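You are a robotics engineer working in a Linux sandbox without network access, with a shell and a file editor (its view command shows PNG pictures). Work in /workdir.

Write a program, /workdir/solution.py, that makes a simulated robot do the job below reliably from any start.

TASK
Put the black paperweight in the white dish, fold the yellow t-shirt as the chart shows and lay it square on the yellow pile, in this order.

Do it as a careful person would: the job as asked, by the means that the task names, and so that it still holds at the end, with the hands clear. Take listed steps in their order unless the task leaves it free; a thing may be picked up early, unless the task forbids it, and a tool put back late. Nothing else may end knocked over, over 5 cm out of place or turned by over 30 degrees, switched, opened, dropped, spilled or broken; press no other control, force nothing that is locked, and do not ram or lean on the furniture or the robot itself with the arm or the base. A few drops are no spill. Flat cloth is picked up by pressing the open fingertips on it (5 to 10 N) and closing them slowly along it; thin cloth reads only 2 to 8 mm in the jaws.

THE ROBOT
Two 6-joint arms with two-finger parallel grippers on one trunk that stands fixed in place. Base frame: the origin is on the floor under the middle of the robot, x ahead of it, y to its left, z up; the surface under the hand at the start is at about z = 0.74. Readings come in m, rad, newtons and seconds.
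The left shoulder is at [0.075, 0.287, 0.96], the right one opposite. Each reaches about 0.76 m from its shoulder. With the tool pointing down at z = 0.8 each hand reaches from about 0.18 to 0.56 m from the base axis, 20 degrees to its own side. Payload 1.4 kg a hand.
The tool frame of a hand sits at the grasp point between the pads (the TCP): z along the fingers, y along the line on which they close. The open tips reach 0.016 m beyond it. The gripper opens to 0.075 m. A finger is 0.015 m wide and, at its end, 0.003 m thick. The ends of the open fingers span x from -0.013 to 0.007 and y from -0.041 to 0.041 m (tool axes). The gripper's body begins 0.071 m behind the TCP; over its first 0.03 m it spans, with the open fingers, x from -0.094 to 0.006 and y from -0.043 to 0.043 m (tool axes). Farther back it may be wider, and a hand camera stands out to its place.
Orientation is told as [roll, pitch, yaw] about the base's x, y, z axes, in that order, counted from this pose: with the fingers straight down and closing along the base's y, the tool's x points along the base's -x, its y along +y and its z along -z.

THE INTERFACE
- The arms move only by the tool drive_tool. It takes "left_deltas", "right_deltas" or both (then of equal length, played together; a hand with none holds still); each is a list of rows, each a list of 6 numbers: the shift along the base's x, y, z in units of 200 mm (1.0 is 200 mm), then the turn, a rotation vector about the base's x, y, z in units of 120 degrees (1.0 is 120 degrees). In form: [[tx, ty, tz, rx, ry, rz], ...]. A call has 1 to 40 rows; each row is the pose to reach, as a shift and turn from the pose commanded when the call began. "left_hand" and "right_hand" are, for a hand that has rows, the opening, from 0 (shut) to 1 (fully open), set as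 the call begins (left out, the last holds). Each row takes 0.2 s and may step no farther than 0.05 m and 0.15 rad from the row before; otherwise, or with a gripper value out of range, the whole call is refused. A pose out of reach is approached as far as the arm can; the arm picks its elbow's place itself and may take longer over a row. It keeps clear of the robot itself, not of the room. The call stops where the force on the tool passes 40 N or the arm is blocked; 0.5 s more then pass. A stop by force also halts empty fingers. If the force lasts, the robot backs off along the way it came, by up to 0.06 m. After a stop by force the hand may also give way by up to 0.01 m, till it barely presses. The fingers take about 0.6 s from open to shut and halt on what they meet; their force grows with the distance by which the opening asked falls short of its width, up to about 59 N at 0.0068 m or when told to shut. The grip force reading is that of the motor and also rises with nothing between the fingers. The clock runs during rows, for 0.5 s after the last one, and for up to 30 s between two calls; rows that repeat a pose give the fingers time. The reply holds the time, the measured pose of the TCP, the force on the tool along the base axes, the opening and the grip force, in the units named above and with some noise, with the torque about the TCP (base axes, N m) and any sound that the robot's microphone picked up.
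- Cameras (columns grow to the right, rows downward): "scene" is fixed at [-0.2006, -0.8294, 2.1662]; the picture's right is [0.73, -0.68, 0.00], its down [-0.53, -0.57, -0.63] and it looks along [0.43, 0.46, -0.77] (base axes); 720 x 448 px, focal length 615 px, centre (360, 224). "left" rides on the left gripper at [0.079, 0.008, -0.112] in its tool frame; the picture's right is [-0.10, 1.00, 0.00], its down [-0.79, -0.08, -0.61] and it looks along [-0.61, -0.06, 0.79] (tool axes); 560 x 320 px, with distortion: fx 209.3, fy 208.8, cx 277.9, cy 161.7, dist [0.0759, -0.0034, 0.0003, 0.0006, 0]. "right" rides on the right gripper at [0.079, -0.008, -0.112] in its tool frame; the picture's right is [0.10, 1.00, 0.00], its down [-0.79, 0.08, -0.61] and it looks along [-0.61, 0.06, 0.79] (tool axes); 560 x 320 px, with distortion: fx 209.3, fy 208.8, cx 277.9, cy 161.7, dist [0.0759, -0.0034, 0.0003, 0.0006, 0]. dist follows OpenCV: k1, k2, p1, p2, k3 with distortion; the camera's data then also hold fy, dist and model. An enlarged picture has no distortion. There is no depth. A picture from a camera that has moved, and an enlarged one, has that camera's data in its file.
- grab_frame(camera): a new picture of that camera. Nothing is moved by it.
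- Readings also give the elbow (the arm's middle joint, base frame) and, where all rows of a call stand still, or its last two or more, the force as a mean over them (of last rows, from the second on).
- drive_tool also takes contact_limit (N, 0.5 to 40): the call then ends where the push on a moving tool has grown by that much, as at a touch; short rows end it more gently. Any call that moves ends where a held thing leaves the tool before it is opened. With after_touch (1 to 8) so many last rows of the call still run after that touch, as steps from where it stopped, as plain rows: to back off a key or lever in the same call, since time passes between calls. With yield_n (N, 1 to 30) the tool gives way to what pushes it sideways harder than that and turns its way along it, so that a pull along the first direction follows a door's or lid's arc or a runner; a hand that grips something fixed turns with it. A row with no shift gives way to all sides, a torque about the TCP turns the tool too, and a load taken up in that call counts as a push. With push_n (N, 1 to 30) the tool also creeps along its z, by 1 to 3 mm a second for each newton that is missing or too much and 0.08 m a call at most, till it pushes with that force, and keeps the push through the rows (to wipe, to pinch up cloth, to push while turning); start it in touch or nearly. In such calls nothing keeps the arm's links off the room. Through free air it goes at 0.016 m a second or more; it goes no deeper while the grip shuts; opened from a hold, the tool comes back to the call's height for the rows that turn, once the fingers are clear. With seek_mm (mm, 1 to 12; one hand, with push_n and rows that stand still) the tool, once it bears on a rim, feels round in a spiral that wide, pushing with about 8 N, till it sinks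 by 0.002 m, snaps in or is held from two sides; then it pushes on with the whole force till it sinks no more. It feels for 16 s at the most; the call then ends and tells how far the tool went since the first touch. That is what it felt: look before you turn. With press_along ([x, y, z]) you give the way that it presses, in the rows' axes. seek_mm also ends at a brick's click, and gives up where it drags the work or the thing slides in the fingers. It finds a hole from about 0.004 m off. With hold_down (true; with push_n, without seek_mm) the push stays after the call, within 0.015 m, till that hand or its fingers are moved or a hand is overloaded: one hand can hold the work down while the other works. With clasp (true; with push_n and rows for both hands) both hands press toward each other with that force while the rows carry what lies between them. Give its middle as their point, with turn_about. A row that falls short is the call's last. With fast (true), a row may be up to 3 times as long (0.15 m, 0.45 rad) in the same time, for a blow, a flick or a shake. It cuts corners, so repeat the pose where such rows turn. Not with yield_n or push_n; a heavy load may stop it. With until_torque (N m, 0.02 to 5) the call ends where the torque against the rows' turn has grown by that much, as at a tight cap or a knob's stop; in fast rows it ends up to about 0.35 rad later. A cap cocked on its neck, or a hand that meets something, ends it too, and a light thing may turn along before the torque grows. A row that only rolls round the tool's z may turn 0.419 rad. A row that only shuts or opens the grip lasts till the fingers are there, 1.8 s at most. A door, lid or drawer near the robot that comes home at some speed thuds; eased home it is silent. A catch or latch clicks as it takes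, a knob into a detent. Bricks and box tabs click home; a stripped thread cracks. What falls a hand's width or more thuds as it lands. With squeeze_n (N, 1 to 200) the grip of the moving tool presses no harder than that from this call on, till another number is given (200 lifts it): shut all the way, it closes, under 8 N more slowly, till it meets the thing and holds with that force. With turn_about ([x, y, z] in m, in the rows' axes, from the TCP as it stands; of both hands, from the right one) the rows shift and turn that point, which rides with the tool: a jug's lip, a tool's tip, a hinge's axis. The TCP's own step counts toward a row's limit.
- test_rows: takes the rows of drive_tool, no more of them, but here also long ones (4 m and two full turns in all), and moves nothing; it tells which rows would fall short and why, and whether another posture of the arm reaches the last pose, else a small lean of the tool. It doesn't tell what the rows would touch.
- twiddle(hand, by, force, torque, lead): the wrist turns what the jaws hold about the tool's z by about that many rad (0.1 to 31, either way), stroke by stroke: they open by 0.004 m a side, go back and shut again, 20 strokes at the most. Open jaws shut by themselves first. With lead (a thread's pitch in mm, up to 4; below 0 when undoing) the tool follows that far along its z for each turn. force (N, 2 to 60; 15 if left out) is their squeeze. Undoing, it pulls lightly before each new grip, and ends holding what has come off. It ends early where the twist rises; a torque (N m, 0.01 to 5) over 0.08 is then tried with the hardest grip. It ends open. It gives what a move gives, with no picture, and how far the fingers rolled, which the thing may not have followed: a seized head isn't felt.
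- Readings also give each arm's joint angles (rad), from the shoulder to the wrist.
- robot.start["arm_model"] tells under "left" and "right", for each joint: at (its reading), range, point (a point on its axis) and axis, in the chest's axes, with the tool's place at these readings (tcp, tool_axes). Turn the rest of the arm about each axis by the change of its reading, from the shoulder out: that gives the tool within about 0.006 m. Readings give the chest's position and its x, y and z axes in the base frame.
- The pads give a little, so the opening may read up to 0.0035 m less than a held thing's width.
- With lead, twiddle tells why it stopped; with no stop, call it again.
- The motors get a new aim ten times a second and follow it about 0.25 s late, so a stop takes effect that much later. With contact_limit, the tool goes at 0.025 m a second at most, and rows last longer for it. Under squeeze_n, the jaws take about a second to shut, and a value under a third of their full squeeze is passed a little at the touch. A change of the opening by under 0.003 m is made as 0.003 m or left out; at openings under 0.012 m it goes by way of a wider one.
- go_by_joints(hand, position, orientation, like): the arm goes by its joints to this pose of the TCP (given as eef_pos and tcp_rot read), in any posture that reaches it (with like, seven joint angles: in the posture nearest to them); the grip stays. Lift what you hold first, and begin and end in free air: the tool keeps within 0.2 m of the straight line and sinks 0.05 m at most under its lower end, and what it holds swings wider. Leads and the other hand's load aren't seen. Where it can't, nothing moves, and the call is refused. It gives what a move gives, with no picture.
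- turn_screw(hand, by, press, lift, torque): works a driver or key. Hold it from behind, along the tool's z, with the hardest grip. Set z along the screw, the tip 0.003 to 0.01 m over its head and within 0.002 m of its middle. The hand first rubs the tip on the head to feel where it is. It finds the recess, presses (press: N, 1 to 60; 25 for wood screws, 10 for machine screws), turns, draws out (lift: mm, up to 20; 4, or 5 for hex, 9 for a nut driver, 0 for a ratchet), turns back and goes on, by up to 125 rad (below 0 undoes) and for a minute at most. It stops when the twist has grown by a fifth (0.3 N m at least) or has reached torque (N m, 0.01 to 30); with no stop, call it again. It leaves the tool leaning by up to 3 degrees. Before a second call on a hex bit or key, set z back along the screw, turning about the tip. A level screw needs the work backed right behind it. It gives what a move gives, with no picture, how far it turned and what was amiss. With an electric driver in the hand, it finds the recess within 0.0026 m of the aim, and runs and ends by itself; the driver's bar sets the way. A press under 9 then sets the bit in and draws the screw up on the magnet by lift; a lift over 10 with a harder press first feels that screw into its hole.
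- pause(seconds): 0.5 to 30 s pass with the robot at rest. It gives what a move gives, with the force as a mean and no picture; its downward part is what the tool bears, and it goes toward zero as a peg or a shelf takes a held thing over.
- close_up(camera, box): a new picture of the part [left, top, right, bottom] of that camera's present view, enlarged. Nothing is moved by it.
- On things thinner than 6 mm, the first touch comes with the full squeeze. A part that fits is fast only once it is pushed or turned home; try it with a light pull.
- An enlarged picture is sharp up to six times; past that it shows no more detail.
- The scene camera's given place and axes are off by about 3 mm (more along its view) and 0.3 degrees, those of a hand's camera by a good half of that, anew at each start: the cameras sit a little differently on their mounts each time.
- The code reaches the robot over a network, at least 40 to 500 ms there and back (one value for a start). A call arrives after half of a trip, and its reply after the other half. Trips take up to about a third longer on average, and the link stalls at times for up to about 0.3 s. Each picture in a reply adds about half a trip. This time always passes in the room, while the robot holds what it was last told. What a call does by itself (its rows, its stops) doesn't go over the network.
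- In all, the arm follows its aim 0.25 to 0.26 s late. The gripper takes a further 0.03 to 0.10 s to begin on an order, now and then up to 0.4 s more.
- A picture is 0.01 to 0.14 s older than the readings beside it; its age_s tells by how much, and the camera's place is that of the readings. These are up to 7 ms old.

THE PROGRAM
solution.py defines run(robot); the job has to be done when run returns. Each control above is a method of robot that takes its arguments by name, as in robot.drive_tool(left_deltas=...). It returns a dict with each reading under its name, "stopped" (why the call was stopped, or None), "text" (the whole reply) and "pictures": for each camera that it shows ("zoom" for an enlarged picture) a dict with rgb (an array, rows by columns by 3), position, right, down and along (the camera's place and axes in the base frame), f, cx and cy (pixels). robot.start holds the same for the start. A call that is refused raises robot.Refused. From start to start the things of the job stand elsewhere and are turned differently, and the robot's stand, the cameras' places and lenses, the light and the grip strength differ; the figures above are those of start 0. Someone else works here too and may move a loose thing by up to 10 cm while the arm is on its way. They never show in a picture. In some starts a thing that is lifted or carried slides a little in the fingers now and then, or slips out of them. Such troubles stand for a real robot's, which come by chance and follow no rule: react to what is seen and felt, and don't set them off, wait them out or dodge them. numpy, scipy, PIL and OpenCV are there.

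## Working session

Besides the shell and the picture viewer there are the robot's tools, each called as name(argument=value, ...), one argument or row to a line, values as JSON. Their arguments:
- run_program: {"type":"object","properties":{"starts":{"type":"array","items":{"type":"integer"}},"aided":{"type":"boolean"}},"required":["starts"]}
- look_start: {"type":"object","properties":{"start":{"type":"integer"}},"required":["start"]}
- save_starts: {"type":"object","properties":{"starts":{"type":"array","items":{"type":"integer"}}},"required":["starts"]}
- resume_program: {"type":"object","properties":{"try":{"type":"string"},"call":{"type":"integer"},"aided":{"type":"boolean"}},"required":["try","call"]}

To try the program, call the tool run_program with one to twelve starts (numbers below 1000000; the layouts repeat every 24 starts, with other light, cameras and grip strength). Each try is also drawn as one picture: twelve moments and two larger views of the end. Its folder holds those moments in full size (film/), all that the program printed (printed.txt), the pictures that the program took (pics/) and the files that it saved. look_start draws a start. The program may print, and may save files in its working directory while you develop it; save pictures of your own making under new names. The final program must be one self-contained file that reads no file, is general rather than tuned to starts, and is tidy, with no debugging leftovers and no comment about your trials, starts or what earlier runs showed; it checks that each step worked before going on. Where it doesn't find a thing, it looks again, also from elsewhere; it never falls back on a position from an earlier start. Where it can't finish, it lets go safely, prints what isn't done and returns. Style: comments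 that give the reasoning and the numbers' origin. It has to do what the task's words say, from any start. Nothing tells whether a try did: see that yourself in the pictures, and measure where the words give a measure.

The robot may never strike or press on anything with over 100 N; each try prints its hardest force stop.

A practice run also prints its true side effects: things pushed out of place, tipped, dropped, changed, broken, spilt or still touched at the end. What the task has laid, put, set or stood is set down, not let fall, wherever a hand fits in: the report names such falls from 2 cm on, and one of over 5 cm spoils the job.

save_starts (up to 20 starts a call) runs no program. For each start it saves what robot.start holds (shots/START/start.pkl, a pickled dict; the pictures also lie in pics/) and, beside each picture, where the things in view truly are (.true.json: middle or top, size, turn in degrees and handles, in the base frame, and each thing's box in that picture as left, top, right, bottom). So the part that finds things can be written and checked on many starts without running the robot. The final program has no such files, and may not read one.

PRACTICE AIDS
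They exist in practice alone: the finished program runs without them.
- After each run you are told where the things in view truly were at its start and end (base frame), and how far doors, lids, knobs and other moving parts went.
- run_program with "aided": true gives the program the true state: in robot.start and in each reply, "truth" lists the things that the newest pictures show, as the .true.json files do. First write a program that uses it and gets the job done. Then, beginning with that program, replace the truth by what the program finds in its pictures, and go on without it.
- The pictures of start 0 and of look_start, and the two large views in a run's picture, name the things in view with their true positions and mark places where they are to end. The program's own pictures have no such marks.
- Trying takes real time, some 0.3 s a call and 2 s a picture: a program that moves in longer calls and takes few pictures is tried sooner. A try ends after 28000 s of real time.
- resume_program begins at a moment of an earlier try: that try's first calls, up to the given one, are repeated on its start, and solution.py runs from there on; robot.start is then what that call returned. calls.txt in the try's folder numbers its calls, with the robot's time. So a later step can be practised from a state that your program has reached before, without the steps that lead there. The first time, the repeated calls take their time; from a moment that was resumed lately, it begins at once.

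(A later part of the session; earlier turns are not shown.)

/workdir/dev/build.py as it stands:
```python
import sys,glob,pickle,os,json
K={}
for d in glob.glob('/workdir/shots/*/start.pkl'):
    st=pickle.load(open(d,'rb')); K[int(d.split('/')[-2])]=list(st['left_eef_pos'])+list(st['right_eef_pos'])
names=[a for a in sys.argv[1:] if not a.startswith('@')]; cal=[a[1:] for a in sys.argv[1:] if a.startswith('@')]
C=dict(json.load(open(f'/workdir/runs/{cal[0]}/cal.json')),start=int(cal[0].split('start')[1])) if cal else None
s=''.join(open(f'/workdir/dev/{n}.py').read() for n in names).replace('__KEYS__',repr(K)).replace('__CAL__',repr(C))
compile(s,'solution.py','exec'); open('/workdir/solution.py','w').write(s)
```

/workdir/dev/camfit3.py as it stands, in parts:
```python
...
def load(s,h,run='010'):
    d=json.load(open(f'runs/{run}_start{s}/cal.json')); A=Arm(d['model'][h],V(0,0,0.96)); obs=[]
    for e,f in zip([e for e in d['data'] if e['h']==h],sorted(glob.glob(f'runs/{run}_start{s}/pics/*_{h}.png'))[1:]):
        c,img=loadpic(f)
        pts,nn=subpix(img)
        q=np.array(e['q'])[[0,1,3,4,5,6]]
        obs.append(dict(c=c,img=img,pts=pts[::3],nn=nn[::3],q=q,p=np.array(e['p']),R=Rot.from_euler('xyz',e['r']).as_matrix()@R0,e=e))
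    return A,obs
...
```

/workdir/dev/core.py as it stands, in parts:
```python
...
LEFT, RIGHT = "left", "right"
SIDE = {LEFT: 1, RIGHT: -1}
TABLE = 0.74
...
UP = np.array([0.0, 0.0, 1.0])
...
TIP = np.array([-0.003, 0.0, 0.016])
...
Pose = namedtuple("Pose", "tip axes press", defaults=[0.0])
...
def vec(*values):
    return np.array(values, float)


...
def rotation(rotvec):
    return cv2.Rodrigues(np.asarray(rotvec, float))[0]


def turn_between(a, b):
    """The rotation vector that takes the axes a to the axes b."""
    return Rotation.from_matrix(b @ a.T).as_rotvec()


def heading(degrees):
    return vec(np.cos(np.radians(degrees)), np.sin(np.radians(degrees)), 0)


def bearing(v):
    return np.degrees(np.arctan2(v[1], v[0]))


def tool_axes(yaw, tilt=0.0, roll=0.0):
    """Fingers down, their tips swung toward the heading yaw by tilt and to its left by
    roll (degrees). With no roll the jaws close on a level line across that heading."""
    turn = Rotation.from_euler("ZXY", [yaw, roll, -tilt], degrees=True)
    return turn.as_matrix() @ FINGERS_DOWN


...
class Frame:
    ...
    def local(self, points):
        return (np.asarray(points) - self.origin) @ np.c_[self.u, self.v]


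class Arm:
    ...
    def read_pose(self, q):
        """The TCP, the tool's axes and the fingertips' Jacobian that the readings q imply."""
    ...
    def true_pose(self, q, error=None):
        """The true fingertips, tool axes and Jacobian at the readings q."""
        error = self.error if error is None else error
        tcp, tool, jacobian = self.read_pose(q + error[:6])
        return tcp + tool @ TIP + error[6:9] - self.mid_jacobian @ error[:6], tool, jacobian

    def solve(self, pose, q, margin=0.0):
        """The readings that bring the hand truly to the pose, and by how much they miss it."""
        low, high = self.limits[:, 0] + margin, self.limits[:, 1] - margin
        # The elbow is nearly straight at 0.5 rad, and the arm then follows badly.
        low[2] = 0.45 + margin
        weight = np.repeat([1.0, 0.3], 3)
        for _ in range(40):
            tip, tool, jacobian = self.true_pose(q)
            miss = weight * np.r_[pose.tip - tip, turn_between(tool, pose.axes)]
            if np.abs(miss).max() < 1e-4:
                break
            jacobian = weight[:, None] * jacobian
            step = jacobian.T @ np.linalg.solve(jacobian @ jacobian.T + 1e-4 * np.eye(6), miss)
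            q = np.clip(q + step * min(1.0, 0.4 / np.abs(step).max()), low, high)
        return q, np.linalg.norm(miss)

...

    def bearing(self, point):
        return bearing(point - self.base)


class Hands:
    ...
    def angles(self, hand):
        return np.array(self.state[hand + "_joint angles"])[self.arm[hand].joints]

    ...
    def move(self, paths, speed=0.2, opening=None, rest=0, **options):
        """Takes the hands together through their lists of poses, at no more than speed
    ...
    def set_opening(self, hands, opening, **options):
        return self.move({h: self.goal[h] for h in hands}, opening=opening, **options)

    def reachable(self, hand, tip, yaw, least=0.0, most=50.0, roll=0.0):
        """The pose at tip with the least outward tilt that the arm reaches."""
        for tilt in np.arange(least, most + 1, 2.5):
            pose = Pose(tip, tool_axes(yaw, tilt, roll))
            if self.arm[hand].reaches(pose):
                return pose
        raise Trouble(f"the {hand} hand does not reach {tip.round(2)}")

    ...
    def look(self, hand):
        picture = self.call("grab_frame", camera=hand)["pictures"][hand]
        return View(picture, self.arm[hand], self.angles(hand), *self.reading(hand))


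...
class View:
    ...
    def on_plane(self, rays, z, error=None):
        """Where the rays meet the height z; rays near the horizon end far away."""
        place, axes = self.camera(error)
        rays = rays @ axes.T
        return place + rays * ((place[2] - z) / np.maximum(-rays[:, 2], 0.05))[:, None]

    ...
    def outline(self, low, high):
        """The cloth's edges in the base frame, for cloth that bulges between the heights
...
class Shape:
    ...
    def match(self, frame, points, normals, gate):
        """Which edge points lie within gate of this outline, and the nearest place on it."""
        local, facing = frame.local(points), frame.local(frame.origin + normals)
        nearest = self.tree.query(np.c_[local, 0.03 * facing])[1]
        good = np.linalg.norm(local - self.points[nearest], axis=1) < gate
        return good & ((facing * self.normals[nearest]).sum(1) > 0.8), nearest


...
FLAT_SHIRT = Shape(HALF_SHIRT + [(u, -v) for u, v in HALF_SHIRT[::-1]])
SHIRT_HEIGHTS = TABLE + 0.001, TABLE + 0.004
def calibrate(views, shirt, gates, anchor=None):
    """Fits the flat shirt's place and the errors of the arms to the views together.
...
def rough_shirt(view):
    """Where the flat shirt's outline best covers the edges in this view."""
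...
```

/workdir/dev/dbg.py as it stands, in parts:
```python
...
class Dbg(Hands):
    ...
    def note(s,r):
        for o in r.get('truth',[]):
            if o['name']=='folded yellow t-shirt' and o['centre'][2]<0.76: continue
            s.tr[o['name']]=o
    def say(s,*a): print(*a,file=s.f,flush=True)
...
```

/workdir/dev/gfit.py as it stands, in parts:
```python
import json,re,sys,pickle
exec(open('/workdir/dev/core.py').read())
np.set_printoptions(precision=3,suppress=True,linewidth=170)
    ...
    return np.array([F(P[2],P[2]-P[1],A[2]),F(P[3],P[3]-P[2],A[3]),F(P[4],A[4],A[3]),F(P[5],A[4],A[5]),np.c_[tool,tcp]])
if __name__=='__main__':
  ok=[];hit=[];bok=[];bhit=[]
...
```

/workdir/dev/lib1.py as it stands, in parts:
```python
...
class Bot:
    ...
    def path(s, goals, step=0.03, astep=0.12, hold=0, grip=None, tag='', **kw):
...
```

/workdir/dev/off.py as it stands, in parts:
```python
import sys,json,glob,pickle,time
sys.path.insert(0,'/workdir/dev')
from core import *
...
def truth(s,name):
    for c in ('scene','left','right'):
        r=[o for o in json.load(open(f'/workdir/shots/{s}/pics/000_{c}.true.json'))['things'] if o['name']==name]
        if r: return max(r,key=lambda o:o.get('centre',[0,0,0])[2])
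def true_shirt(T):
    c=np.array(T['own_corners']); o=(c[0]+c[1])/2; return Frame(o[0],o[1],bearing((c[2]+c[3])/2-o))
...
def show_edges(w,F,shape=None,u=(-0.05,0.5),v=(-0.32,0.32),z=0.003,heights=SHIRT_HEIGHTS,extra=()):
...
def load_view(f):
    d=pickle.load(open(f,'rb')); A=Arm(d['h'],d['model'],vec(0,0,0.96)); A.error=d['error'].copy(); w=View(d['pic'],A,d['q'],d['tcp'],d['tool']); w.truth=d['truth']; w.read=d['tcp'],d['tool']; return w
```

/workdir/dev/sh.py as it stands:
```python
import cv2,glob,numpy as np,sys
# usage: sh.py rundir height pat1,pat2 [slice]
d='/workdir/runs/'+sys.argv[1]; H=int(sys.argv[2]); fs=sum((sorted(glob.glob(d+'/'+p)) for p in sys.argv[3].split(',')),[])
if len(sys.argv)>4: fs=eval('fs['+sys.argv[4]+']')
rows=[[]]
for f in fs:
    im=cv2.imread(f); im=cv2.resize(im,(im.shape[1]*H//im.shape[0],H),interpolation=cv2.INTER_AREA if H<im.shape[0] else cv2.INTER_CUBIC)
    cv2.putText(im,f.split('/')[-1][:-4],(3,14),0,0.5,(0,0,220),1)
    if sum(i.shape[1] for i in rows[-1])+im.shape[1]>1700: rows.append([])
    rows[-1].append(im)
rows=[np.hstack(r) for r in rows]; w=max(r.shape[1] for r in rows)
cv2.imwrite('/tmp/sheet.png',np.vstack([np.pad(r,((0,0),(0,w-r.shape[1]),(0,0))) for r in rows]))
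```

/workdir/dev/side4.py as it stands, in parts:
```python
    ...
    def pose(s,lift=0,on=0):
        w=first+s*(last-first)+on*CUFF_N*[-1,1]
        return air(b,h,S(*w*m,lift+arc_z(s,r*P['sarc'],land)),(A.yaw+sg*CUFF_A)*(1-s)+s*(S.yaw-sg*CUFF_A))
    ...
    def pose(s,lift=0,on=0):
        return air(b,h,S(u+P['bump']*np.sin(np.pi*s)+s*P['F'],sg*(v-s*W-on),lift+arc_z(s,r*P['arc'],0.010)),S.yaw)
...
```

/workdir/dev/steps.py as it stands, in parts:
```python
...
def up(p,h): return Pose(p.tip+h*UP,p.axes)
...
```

```bash
cd /workdir; cat > /tmp/t2.py <<'E'
import sys; sys.path.insert(0,'/workdir/dev')
from off import *
def fit6(w,S):
    tip,tool,_=w.arm.true_pose(w.angles); x=np.zeros(6); m=w.mount+w.arm.error[9:]
    def cam(x): R=rotation(x[3:])@tool; return tip+x[:3]+R@m,R@w.mount_axes
    for gate in (0.06,0.04,0.02,0.01,0.005,0.004):
        w.camera=lambda error=None:cam(x if error is None else error)
        p,n,px=w.outline(*SHIRT_HEIGHTS); good,k=FLAT_SHIRT.match(S,p,n,gate+2*px)
        def f(y):
            off=((S.local(w.on_plane(w.edge_rays[good],p[good,2],y))-FLAT_SHIRT.points[k[good]])*FLAT_SHIRT.normals[k[good]]).sum(1)
            return np.r_[off/(4*np.hypot(px[good],0.001))/(1+(3*off/gate)**2)**0.25,y/np.repeat([0.03,0.1],3)]
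        x=least_squares(f,x,x_scale=0.01,max_nfev=6).x
    R=rotation(x[3:])@tool; rt=w.read[0]+w.read[1]@TIP
    return x,good.sum(),tip+x[:3]-rt,turn_between(w.read[1],R)
if __name__=='__main__':
  for s in (1,5):
    for f in sorted(glob.glob(f'/workdir/runs/029_start{s}/*_left.pkl'))[4:]:
        w=load_view(f); S=true_shirt(w.truth['yellow t-shirt']); x,n,dp,dr=fit6(w,S); a=w.arm.bearing(w.read[0]); B=np.array([heading(a),heading(a+90),UP])
        print(s,w.angles.round(2),'model err',(B@x[:3]*1e3).round(),np.degrees(B@x[3:]).round(1),n,'| vs read',(B@dp*1e3).round(),np.degrees(B@dr).round(1),'fk',np.round((w.arm.read_pose(w.angles)[0]-w.read[0])*1e3))
    print(np.degrees(w.arm.error[:6]).round(1),(w.arm.error[6:]*1e3).round(1))
E
python3 /tmp/t2.py
```

```text
1 [0.55 0.58 1.39 1.1  1.55 0.01] model err [-3.  6.  5.] [-0.4  0.4 -0.9] 219 | vs read [-5. 14.  4.] [ 0.9  4.4 -0.8] fk [0. 0. 0.]
1 [0.55 0.82 0.99 1.26 1.55 0.01] model err [-1.  6.  4.] [-0.4  0.5 -0.8] 216 | vs read [-3. 13.  3.] [ 0.8  4.7 -0.8] fk [-0. -0. -0.]
1 [0.55 0.93 0.79 1.35 1.55 0.01] model err [ 1.  3. -0.] [0.3 0.5 0.1] 233 | vs read [-2. 10. -2.] [1.6 4.5 0.1] fk [-0. -0. -0.]
1 [0.54 0.97 0.7  1.39 1.55 0.01] model err [-0.  1. -1.] [0.5 0.3 0. ] 235 | vs read [-3.  9. -3.] [1.8 4.4 0.2] fk [-0. -0.  0.]
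1 [0.54 1.01 0.64 1.4  1.55 0.01] model err [-0. -1. -2.] [ 0.9 -0.2  0.3] 233 | vs read [-3.  7. -5.] [2.1 4.  0.5] fk [-0.  0. -1.]
1 [0.54 1.05 0.56 1.38 1.55 0.01] model err [-2. -2. -3.] [ 1.3 -0.4  0.6] 237 | vs read [-4.  5. -7.] [2.4 3.6 0.8] fk [-0.  0. -0.]
1 [0.54 1.08 0.52 1.36 1.55 0.01] model err [-3. -2. -4.] [ 1.4 -0.6  0.7] 241 | vs read [-6.  5. -8.] [2.5 3.5 1. ] fk [-0.  0. -0.]
1 [0.54 1.08 0.51 1.36 1.55 0.01] model err [-4. -2. -5.] [ 1.4 -0.5  0.7] 243 | vs read [-6.  5. -8.] [2.5 3.5 1. ] fk [-0. -0.  0.]
1 [0.54 0.82 1.39 0.43 1.56 0.  ] model err [24.  2. 23.] [ 0.8 -4.8  0.3] 274 | vs read [23.  8. 12.] [ 1.6 -0.7  0.8] fk [-0.  0. -1.]
1 [0.54 1.02 1.01 0.6  1.56 0.  ] model err [ 0.  4. -1.] [-0.2  0.1 -0.8] 295 | vs read [ -1.  10. -11.] [ 0.7  4.1 -0.2] fk [-0.  0. -0.]
1 [0.54 1.12 0.81 0.7  1.56 0.  ] model err [ 2.  6. -3.] [-1.5  1.4 -1.8] 274 | vs read [  1.  12. -13.] [-0.5  5.4 -1.2] fk [ 0.  0. -1.]
1 [0.54 1.18 0.69 0.76 1.56 0.  ] model err [ 1.  5. -4.] [-1.4  1.8 -1.5] 273 | vs read [  0.  11. -14.] [-0.5  5.8 -0.9] fk [-0.  0. -0.]
1 [0.54 1.22 0.61 0.8  1.56 0.  ] model err [-1.  5. -6.] [-1.4  2.1 -1.4] 267 | vs read [ -2.  11. -14.] [-0.5  6.  -0.9] fk [1. 0. 1.]
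1 [0.54 1.24 0.57 0.82 1.56 0.  ] model err [-1.  6. -5.] [-1.4  1.9 -1.4] 270 | vs read [ -3.  12. -15.] [-0.5  5.9 -0.8] fk [ 0.  0. -0.]
1 [0.54 1.27 0.52 0.84 1.56 0.  ] model err [-4.  7. -5.] [-1.4  1.9 -1.3] 274 | vs read [ -5.  12. -15.] [-0.5  5.9 -0.9] fk [-0. -0. -0.]
1 [0.54 1.27 0.52 0.85 1.56 0.  ] model err [-4.  7. -6.] [-1.3  1.9 -1.2] 275 | vs read [ -5.  12. -15.] [-0.5  5.9 -0.9] fk [-0. -0.  0.]
[ 0.7 -0.  -0.4  4.4  1.3  0.8] [ 1.9  3.8 -1.2 -2.2  1.4  1.3]
5 [0.45 0.59 1.42 1.23 1.64 0.01] model err [-0.  1. -1.] [ 0.3 -0.5 -0.1] 289 | vs read [  4. -11.  -0.] [-4.  -5.5 -0.1] fk [ 0. -0.  0.]
5 [0.45 0.82 1.02 1.38 1.64 0.01] model err [ 0.  2. -2.] [ 0.3 -0.3 -0.2] 287 | vs read [  4. -10.  -1.] [-4.1 -5.3 -0.1] fk [-0. -1.  0.]
5 [0.45 0.93 0.81 1.48 1.64 0.01] model err [-3.  0. -1.] [ 0.4 -0.5 -0.5] 276 | vs read [  0. -11.  -0.] [-4.  -5.4 -0.5] fk [-0. -0. -0.]
5 [0.45 0.99 0.71 1.52 1.64 0.01] model err [-5.  0. -1.] [ 0.4 -0.6 -0.4] 269 | vs read [ -1. -11.  -1.] [-4.  -5.5 -0.4] fk [-0. -0. -0.]
5 [0.45 0.99 0.71 1.52 1.64 0.01] model err [-5.  1. -1.] [ 0.4 -0.5 -0.3] 271 | vs read [ -1. -11.  -1.] [-4.  -5.5 -0.4] fk [-0. -1. -0.]
5 [0.45 0.99 0.71 1.52 1.64 0.01] model err [-5.  1. -1.] [ 0.4 -0.5 -0.3] 272 | vs read [ -1. -11.  -1.] [-4.  -5.5 -0.4] fk [-0. -1. -0.]
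5 [0.45 0.99 0.71 1.52 1.64 0.01] model err [-5.  0. -1.] [ 0.4 -0.5 -0.5] 267 | vs read [ -1. -11.  -1.] [-4.  -5.4 -0.4] fk [ 0.  0. -0.]
5 [0.45 0.99 0.71 1.52 1.64 0.01] model err [-5.  0. -1.] [ 0.4 -0.6 -0.5] 267 | vs read [ -1. -11.  -1.] [-4.  -5.4 -0.5] fk [-0.  0. -0.]
5 [0.44 0.83 1.42 0.57 1.63 0.02] model err [-6.  2. -0.] [ 0.8  0.2 -0.3] 236 | vs read [-3. -9.  9.] [-3.1 -4.8 -1.9] fk [ 0. -0. -0.]
5 [0.45 1.03 1.   0.74 1.63 0.02] model err [-1. -6. -6.] [ 2.5 -1.5  2.5] 277 | vs read [  2. -16.   4.] [-1.1 -6.5  0.7] fk [ 0.  0. -0.]
5 [0.45 1.13 0.81 0.83 1.63 0.02] model err [-4. -5. -6.] [ 2.5 -1.5  2.7] 274 | vs read [ -1. -15.   5.] [-1.  -6.7  0.7] fk [0. 0. 1.]
5 [0.45 1.19 0.69 0.89 1.63 0.02] model err [-5. -5. -6.] [ 2.5 -1.6  2.7] 276 | vs read [ -2. -15.   4.] [-0.9 -6.7  0.7] fk [0. 0. 0.]
5 [0.45 1.23 0.61 0.93 1.63 0.02] model err [-8. -5. -6.] [ 2.5 -1.6  2.6] 275 | vs read [ -4. -14.   4.] [-1.  -6.7  0.7] fk [ 0.  0. -0.]
5 [0.45 1.25 0.57 0.95 1.63 0.02] model err [-9. -5. -7.] [ 2.6 -1.7  2.6] 276 | vs read [ -6. -15.   4.] [-0.9 -6.7  0.7] fk [-0.  0. -0.]
5 [0.45 1.28 0.51 0.98 1.63 0.02] model err [-11.  -5.  -7.] [ 2.6 -1.7  2.7] 277 | vs read [ -8. -15.   3.] [-0.9 -6.7  0.7] fk [-0. -0. -0.]
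5 [0.45 1.31 0.47 1.01 1.63 0.02] model err [-14.  -5.  -8.] [ 2.7 -1.6  2.8] 276 | vs read [-11. -15.   2.] [-0.9 -6.7  0.9] fk [ 0. -0.  0.]
[-0.4  0.4  0.2 -5.7 -4.2 -0.5] [-0.1 -9.5  1.5 -0.4 -0.4 -2. ]
```

```bash
cd /workdir; cut -c1-170 runs/029_start1/log.txt | sed -n 15,26p; cat > /tmp/t3.py <<'E'
import sys; sys.path.insert(0,'/tmp')
from t2 import *
fs=sorted(glob.glob(f'/workdir/runs/029_start1/*_left.pkl'))[4:]
ims=[]
for f in fs[8:10]:
    w=load_view(f); S=true_shirt(w.truth['yellow t-shirt']); ims.append(show_edges(w,S,FLAT_SHIRT)); print(pickle.load(open(f,'rb'))['pic']['age_s'])
    if f==fs[8]: fit6(w,S); ims.append(show_edges(w,S,FLAT_SHIRT))
cv2.imwrite('/tmp/sheet.png',np.hstack(ims))
E
python3 /tmp/t3.py
```

```text
[26] 0.474    t=36 w=51 l [0.494 0.042 0.877] e=[ 26 -16  -3] 7d F=[-5  3 -2] o=74.9
[0.541 1.075 0.515 1.358 1.546 0.009] [0.542  1.0866 0.4945 1.4904 1.5485 0.0056]
[28] 0.474    t=38 w=55 l [0.494 0.042 0.878] e=[ 27 -17  -2] 7d F=[-7  3 -2] o=74.9
[0.541 1.075 0.513 1.358 1.546 0.009] [0.542  1.0866 0.4945 1.4904 1.5485 0.0056]
[30] 0.532    t=40 w=59 l [0.52  0.027 0.79 ] e=[ 3 -1  0] 0d F=[ 4 -4  0] o=74.9
[0.543 0.819 1.386 0.426 1.559 0.003] [0.5429 0.8113 1.3986 0.4255 1.5569 0.0046]
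[32] 0.580    t=42 w=63 l [0.558 0.005 0.789] e=[-1  1 -1] 0d F=[-5  3 -1] o=74.9
[0.541 1.021 1.011 0.602 1.557 0.003] [0.5411 1.025  0.9991 0.6112 1.5562 0.003 ]
[34] 0.596    t=44 w=67 l [ 0.573 -0.003  0.791] e=[1 1 1] 0d F=[-5  3 -1] o=74.9
[0.539 1.121 0.808 0.705 1.557 0.002] [0.5405 1.1229 0.81   0.7023 1.5559 0.0025]
[36] 0.604    t=46 w=70 l [ 0.581 -0.008  0.792] e=[1 0 2] 0d F=[-5  3  0] o=74.9
[0.539 1.182 0.686 0.761 1.557 0.002] [0.5403 1.1862 0.6859 0.7631 1.5558 0.0023]
0.027
0.032
```

View /tmp/sheet.png

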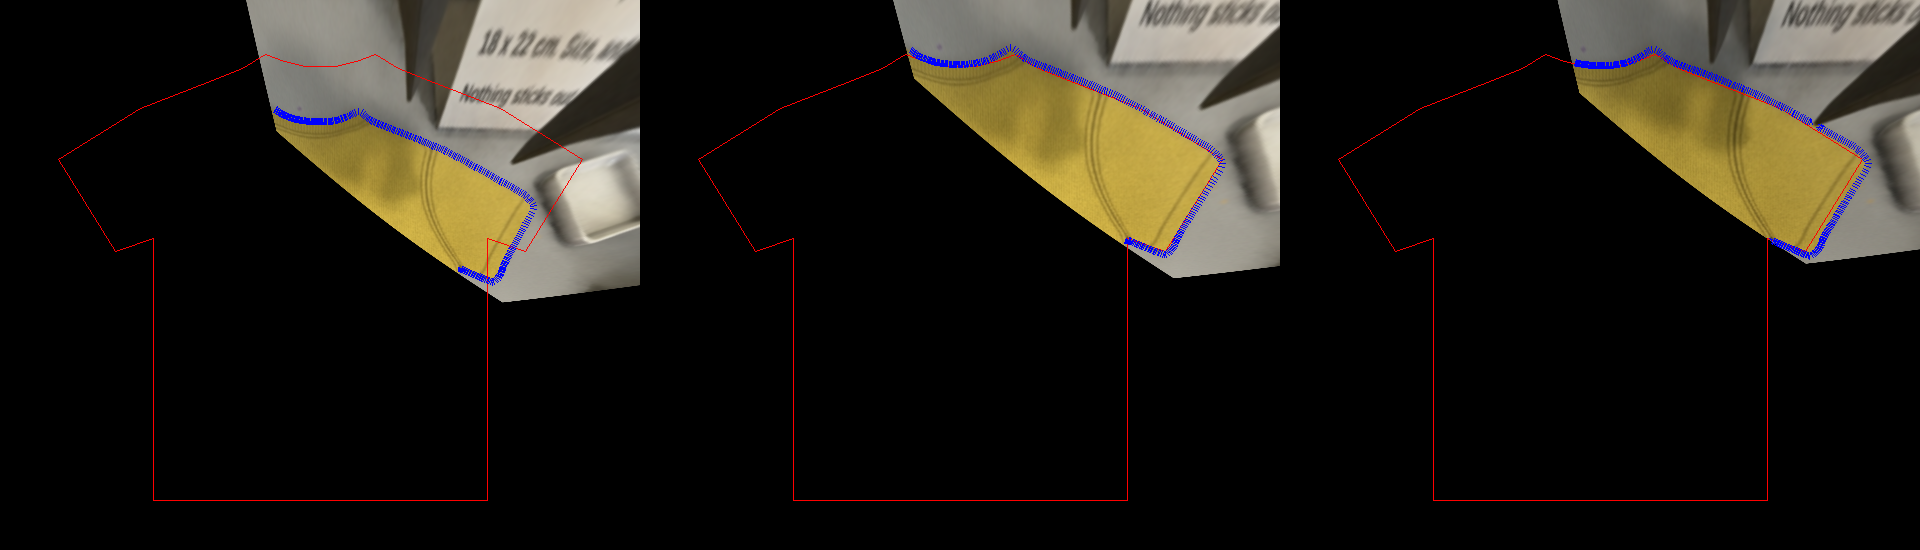

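```bash
cd /workdir; cat > solution.py <<'E'
import pickle
def run(robot):
    out=[]
    for k in range(4):
        r=robot.grab_frame(camera='left'); p=r['pictures']['left']; print(r.get('time'),r.get('left_joint angles'),p['position'],p.get('age_s'))
        if k==1: print(robot.pause(seconds=1)['text'][:600])
        if k==2: r=robot.drive_tool(left_deltas=[[0]*6]); print(r['text'][:400])
E
```

```text
(no output)
```

resume_program(
  try="029_start1",
  call=30,
  aided=true,
)

```text
start 1: the program ran to its end; ended at 43 s after 6 calls; force stops 0; side effects: none; picture: runs/030_start1/film.png
truly, at the start (base frame, m): black paperweight middle [0.3, -0.251, 0.794], turned -91.0 degrees; tee dish top [0.535, -0.192, 0.744], turned -72.0 degrees; yellow t-shirt middle [0.426, 0.14, 0.742], its own corners (two of the hem, then the upper outer ends) [[0.195, -0.027, 0.742], [0.195, 0.306, 0.742], [0.541, 0.392, 0.743], [0.541, -0.113, 0.743]], the middle of its top edge [0.629, 0.14, 0.742], 100% lying open; folded yellow t-shirt middle [0.318, -0.255, 0.771], turned -90.0 degrees; folded yellow t-shirt middle [0.316, -0.252, 0.75], turned -92.0 degrees; white dish middle [0.535, -0.192, 0.748], turned -72.0 degrees
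truly, at the end (base frame, m): black paperweight middle [0.3, -0.251, 0.794], turned -91.0 degrees; tee dish top [0.535, -0.192, 0.744], turned -72.0 degrees; yellow t-shirt middle [0.426, 0.14, 0.742], its own corners (two of the hem, then the upper outer ends) [[0.195, -0.027, 0.742], [0.195, 0.306, 0.742], [0.541, 0.392, 0.743], [0.541, -0.113, 0.743]], the middle of its top edge [0.629, 0.14, 0.742], 100% lying open; white dish middle [0.535, -0.192, 0.748], turned -72.0 degrees; folded yellow t-shirt middle [0.318, -0.255, 0.771], turned -90.0 degrees; folded yellow t-shirt middle [0.316, -0.252, 0.75], turned -92.0 degrees; folding chart middle [0.723, -0.218, 0.873], turned -89.0 degrees; tote lid middle [0.445, -0.725, 0.886], turned 180.0 degrees; storage tote middle [0.445, -0.725, 0.737], turned 180.0 degrees
None None [0.4062 0.0984 0.8715] 0.027
None None [0.4059 0.0986 0.8712] 0.044
time: 42.2
left_eef_pos: [0.5055, 0.0289, 0.8096]
left_tcp_rot: [-0.014, -0.501, -0.537]
left_wrist_force: [3.1, -1.6, -0.6]
left_mean force: [3.24, -2.03, -0.54]
left_wrist_torque: [-0.01, 0.06, 0.05]
left_opening: 0.0749
left_grip_force: 0.1
left_joint angles: [0.543, 0.819, 0.0, 1.398, 0.426, 1.559, 0.003]
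left_elbow: [0.2422, 0.19, 1.1409]
right_eef_pos: [0.2944, -0.4173, 0.9632]
right_tcp_rot: [-0.003, -0.028, -0.393]
right_wrist_force: [-1.6, 0.5, -0.9]
right_mean force: [-1.95, 0.91, -0.73]
right_wrist_torque: [-0.03, 0.0, -0.02]
right_opening: 0.0749
right_grip_force: 0.0
right_joint a
None None [0.4042 0.0998 0.8699] 0.049
time: 43.2
left_eef_pos: [0.5055, 0.029, 0.8096]
left_tcp_rot: [-0.014, -0.501, -0.537]
left_wrist_force: [3.9, -1.7, -0.4]
left_mean force: [2.91, -1.85, -0.48]
left_wrist_torque: [-0.03, 0.05, 0.02]
left_opening: 0.0749
left_grip_force: 0.1
left_joint angles: [0.543, 0.817, 0.0, 1.398, 0.424, 1.559, 0.003]
left_elbow: [0.2422, 0.19, 1.1409]
right_eef_pos: [0.2944, -0.4173, 0.9632]
right_tcp_rot:
None None [0.4041 0.0998 0.8699] 0.042
```

```bash
cd /workdir; ls runs/030_start1/pics; tail -12 runs/030_start1/calls.txt | cut -c1-200; python3 dev/sh.py 030_start1 240 'pics/*_left.png'
```

```text
037_left.json
037_left.png
038_left.json
038_left.png
041_left.json
041_left.png
043_left.json
043_left.png
25 33.6 s grab_frame
26 35.8 s drive_tool
27 35.8 s grab_frame
28 37.9 s drive_tool
29 38.0 s grab_frame
30 40.3 s drive_tool
31 40.4 s grab_frame
32 40.6 s grab_frame
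33 42.2 s pause
34 42.3 s grab_frame
35 43.2 s drive_tool
36 43.3 s grab_frame
```

View /tmp/sheet.png

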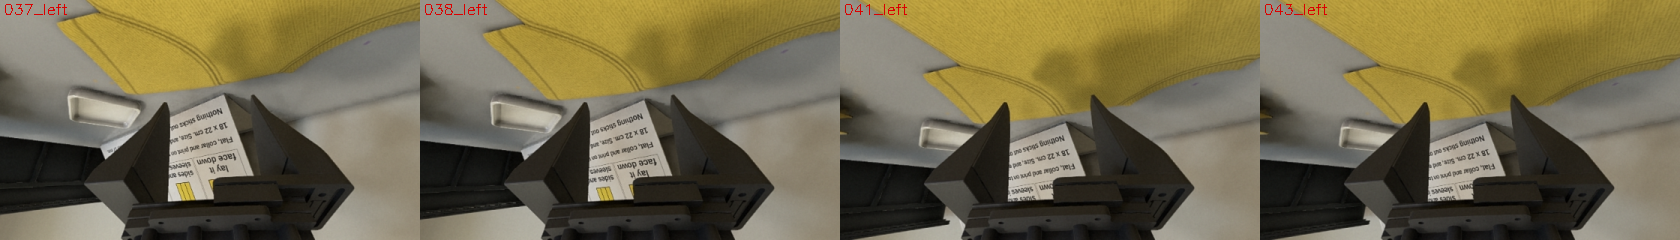

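```bash
cd /workdir; python3 - <<'E'
s=open('dev/core.py').read()
old=s[s.index("    def solve(self, pose, q, margin=0.0):"):s.index("    def bearing(self, point):")]
new='''    def solve(self, pose, q, margin=0.0, error=None):
        """The readings that bring the hand truly to the pose, and by how much they miss it."""
        low, high = self.limits[:, 0] + margin, self.limits[:, 1] - margin
        # Under 0.6 rad the elbow is nearly straight, and the arm strays from its readings.
        low[2] = 0.6 + margin
        weight = np.repeat([1.0, 0.3], 3)
        for _ in range(40):
            tip, tool, jacobian = self.true_pose(q, error)
            miss = weight * np.r_[pose.tip - tip, turn_between(tool, pose.axes)]
            if np.abs(miss).max() < 1e-4:
                break
            jacobian = weight[:, None] * jacobian
            step = jacobian.T @ np.linalg.solve(jacobian @ jacobian.T + 1e-4 * np.eye(6), miss)
            q = np.clip(q + step * min(1.0, 0.4 / np.abs(step).max()), low, high)
        return q, np.linalg.norm(miss)

    def reaches(self, pose):
        """Whether both the true joints and their readings keep clear of their limits."""
        return (self.solve(pose, self.mid, 0.12, np.zeros(12))[1] < 1e-3
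                and self.solve(pose, self.mid, 0.03)[1] < 1e-3)

'''
s=s.replace(old,new); open('dev/core.py','w').write(s)
E
cat > dev/e21.py <<'E'

def survey2(b):
    b.move({LEFT:b.reachable(LEFT,vec(0.38,0.24,0.94),-75),RIGHT:b.reachable(RIGHT,vec(0.36,-0.14,0.94),80)},rest=2)
    views=[b.look(h) for h in SIDE]
    S=rough_shirt(views[0]); T=b.true_shirt()
    S,n=calibrate(views,S,(0.06,0.04,0.02,0.01))
    for u,v,z,turn,tilt in ((0.27,0.19,0.87,-40,0),(0.12,0.15,0.9,30,-5),(0.09,0.16,0.83,-40,-10)):
        g={}
        for h,sg in SIDE.items():
            p=S(u,sg*v,z-TABLE); p[0]=max(p[0],0.27); g[h]=b.reachable(h,p,b.arm[h].bearing(p)+sg*turn,tilt)
        b.move(g,rest=2)
        views+=[b.look(h) for h in SIDE]
        S,n=calibrate(views,S,(0.025,0.01,0.005))
    b.say('shirt',np.r_[(S.origin-T.origin)[:2]*1e3,S.yaw-T.yaw].round(1),n)
    json.dump(dict(model=b.robot.start['arm_model'],error={h:b.arm[h].error.tolist() for h in SIDE},S=[*S.origin[:2],S.yaw]),open('cal.json','w'))
    return S
def things(b,tag):
    b.say(tag,*[np.round(b.tr[n]['centre'],3) if n in b.tr else None for n in ('black paperweight','white dish','folded yellow t-shirt')])
def run(robot):
    b=Dbg(robot); things(b,'start'); S=survey2(b)
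    b.move({RIGHT:[up(b.goal[RIGHT],0.08),b.reachable(RIGHT,vec(0.42,-0.36,1.0),90,0)]},rest=2,tag='over'); b.look(RIGHT); things(b,'over')
    W=np.array(b.tr['black paperweight']['centre']); D=np.array(b.tr['white dish']['centre']); A=b.arm[RIGHT]
    put=b.reachable(RIGHT,vec(D[0],D[1],0.751),A.bearing(D),least=5); tilt=np.degrees(np.arccos(-put.axes[2,2]))
    p=vec(D[0],D[1],0.90); p-=heading(A.bearing(D))*max(0,np.linalg.norm((D-A.base)[:2])-0.5)
    b.move({RIGHT:b.reachable(RIGHT,p,A.bearing(D))},rest=2,tag='dishview'); b.look(RIGHT); things(b,'dish')
    ax=tool_axes(A.bearing(W),tilt)
    b.move({RIGHT:Pose(vec(W[0],W[1],0.85)+0.03*heading(A.bearing(W)),ax)},rest=2,tag='hover'); b.look(RIGHT); things(b,'hover')
    W=np.array(b.tr['black paperweight']['centre']); f=0.008*ax[:,2]*[1,1,0]
    take=Pose(vec(W[0],W[1],0.788)+f,ax)
    b.move({RIGHT:[up(take,0.04),take]},speed=0.1,tag='at w'); b.set_opening([RIGHT],0,squeeze_n=30,rest=2,tag='grip')
    b.move({RIGHT:up(take,0.02)},speed=0.06,rest=1,tag='lift'); b.look(RIGHT); things(b,'lift')
    D=np.array(b.tr['white dish']['centre']); put=Pose(vec(D[0],D[1],0.750)+0.008*put.axes[:,2]*[1,1,0],put.axes)
    b.move({RIGHT:up(put,0.055)},speed=0.12,rest=1,tag='carry'); b.look(RIGHT); things(b,'carry')
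    b.move({RIGHT:[up(put,0.02)]},speed=0.08,tag='low'); b.move({RIGHT:Pose(put.tip,put.axes,2)},speed=0.04,rest=1,tag='put')
    b.set_opening([RIGHT],0.056,tag='open'); b.move({RIGHT:up(put,0.06)},speed=0.1)
    b.move({RIGHT:b.reachable(RIGHT,p,A.bearing(D))},opening=0.075,rest=2,tag='dishview'); b.look(RIGHT); things(b,'end')
    C=np.array(b.tr['folded yellow t-shirt']['centre'])
    b.move({RIGHT:b.reachable(RIGHT,vec(C[0],C[1]+0.04,1.02),90,-10)},rest=2,tag='pile'); b.look(RIGHT); things(b,'pile')
E
python3 dev/build.py core dbg steps e21
```

```text
(no output)
```

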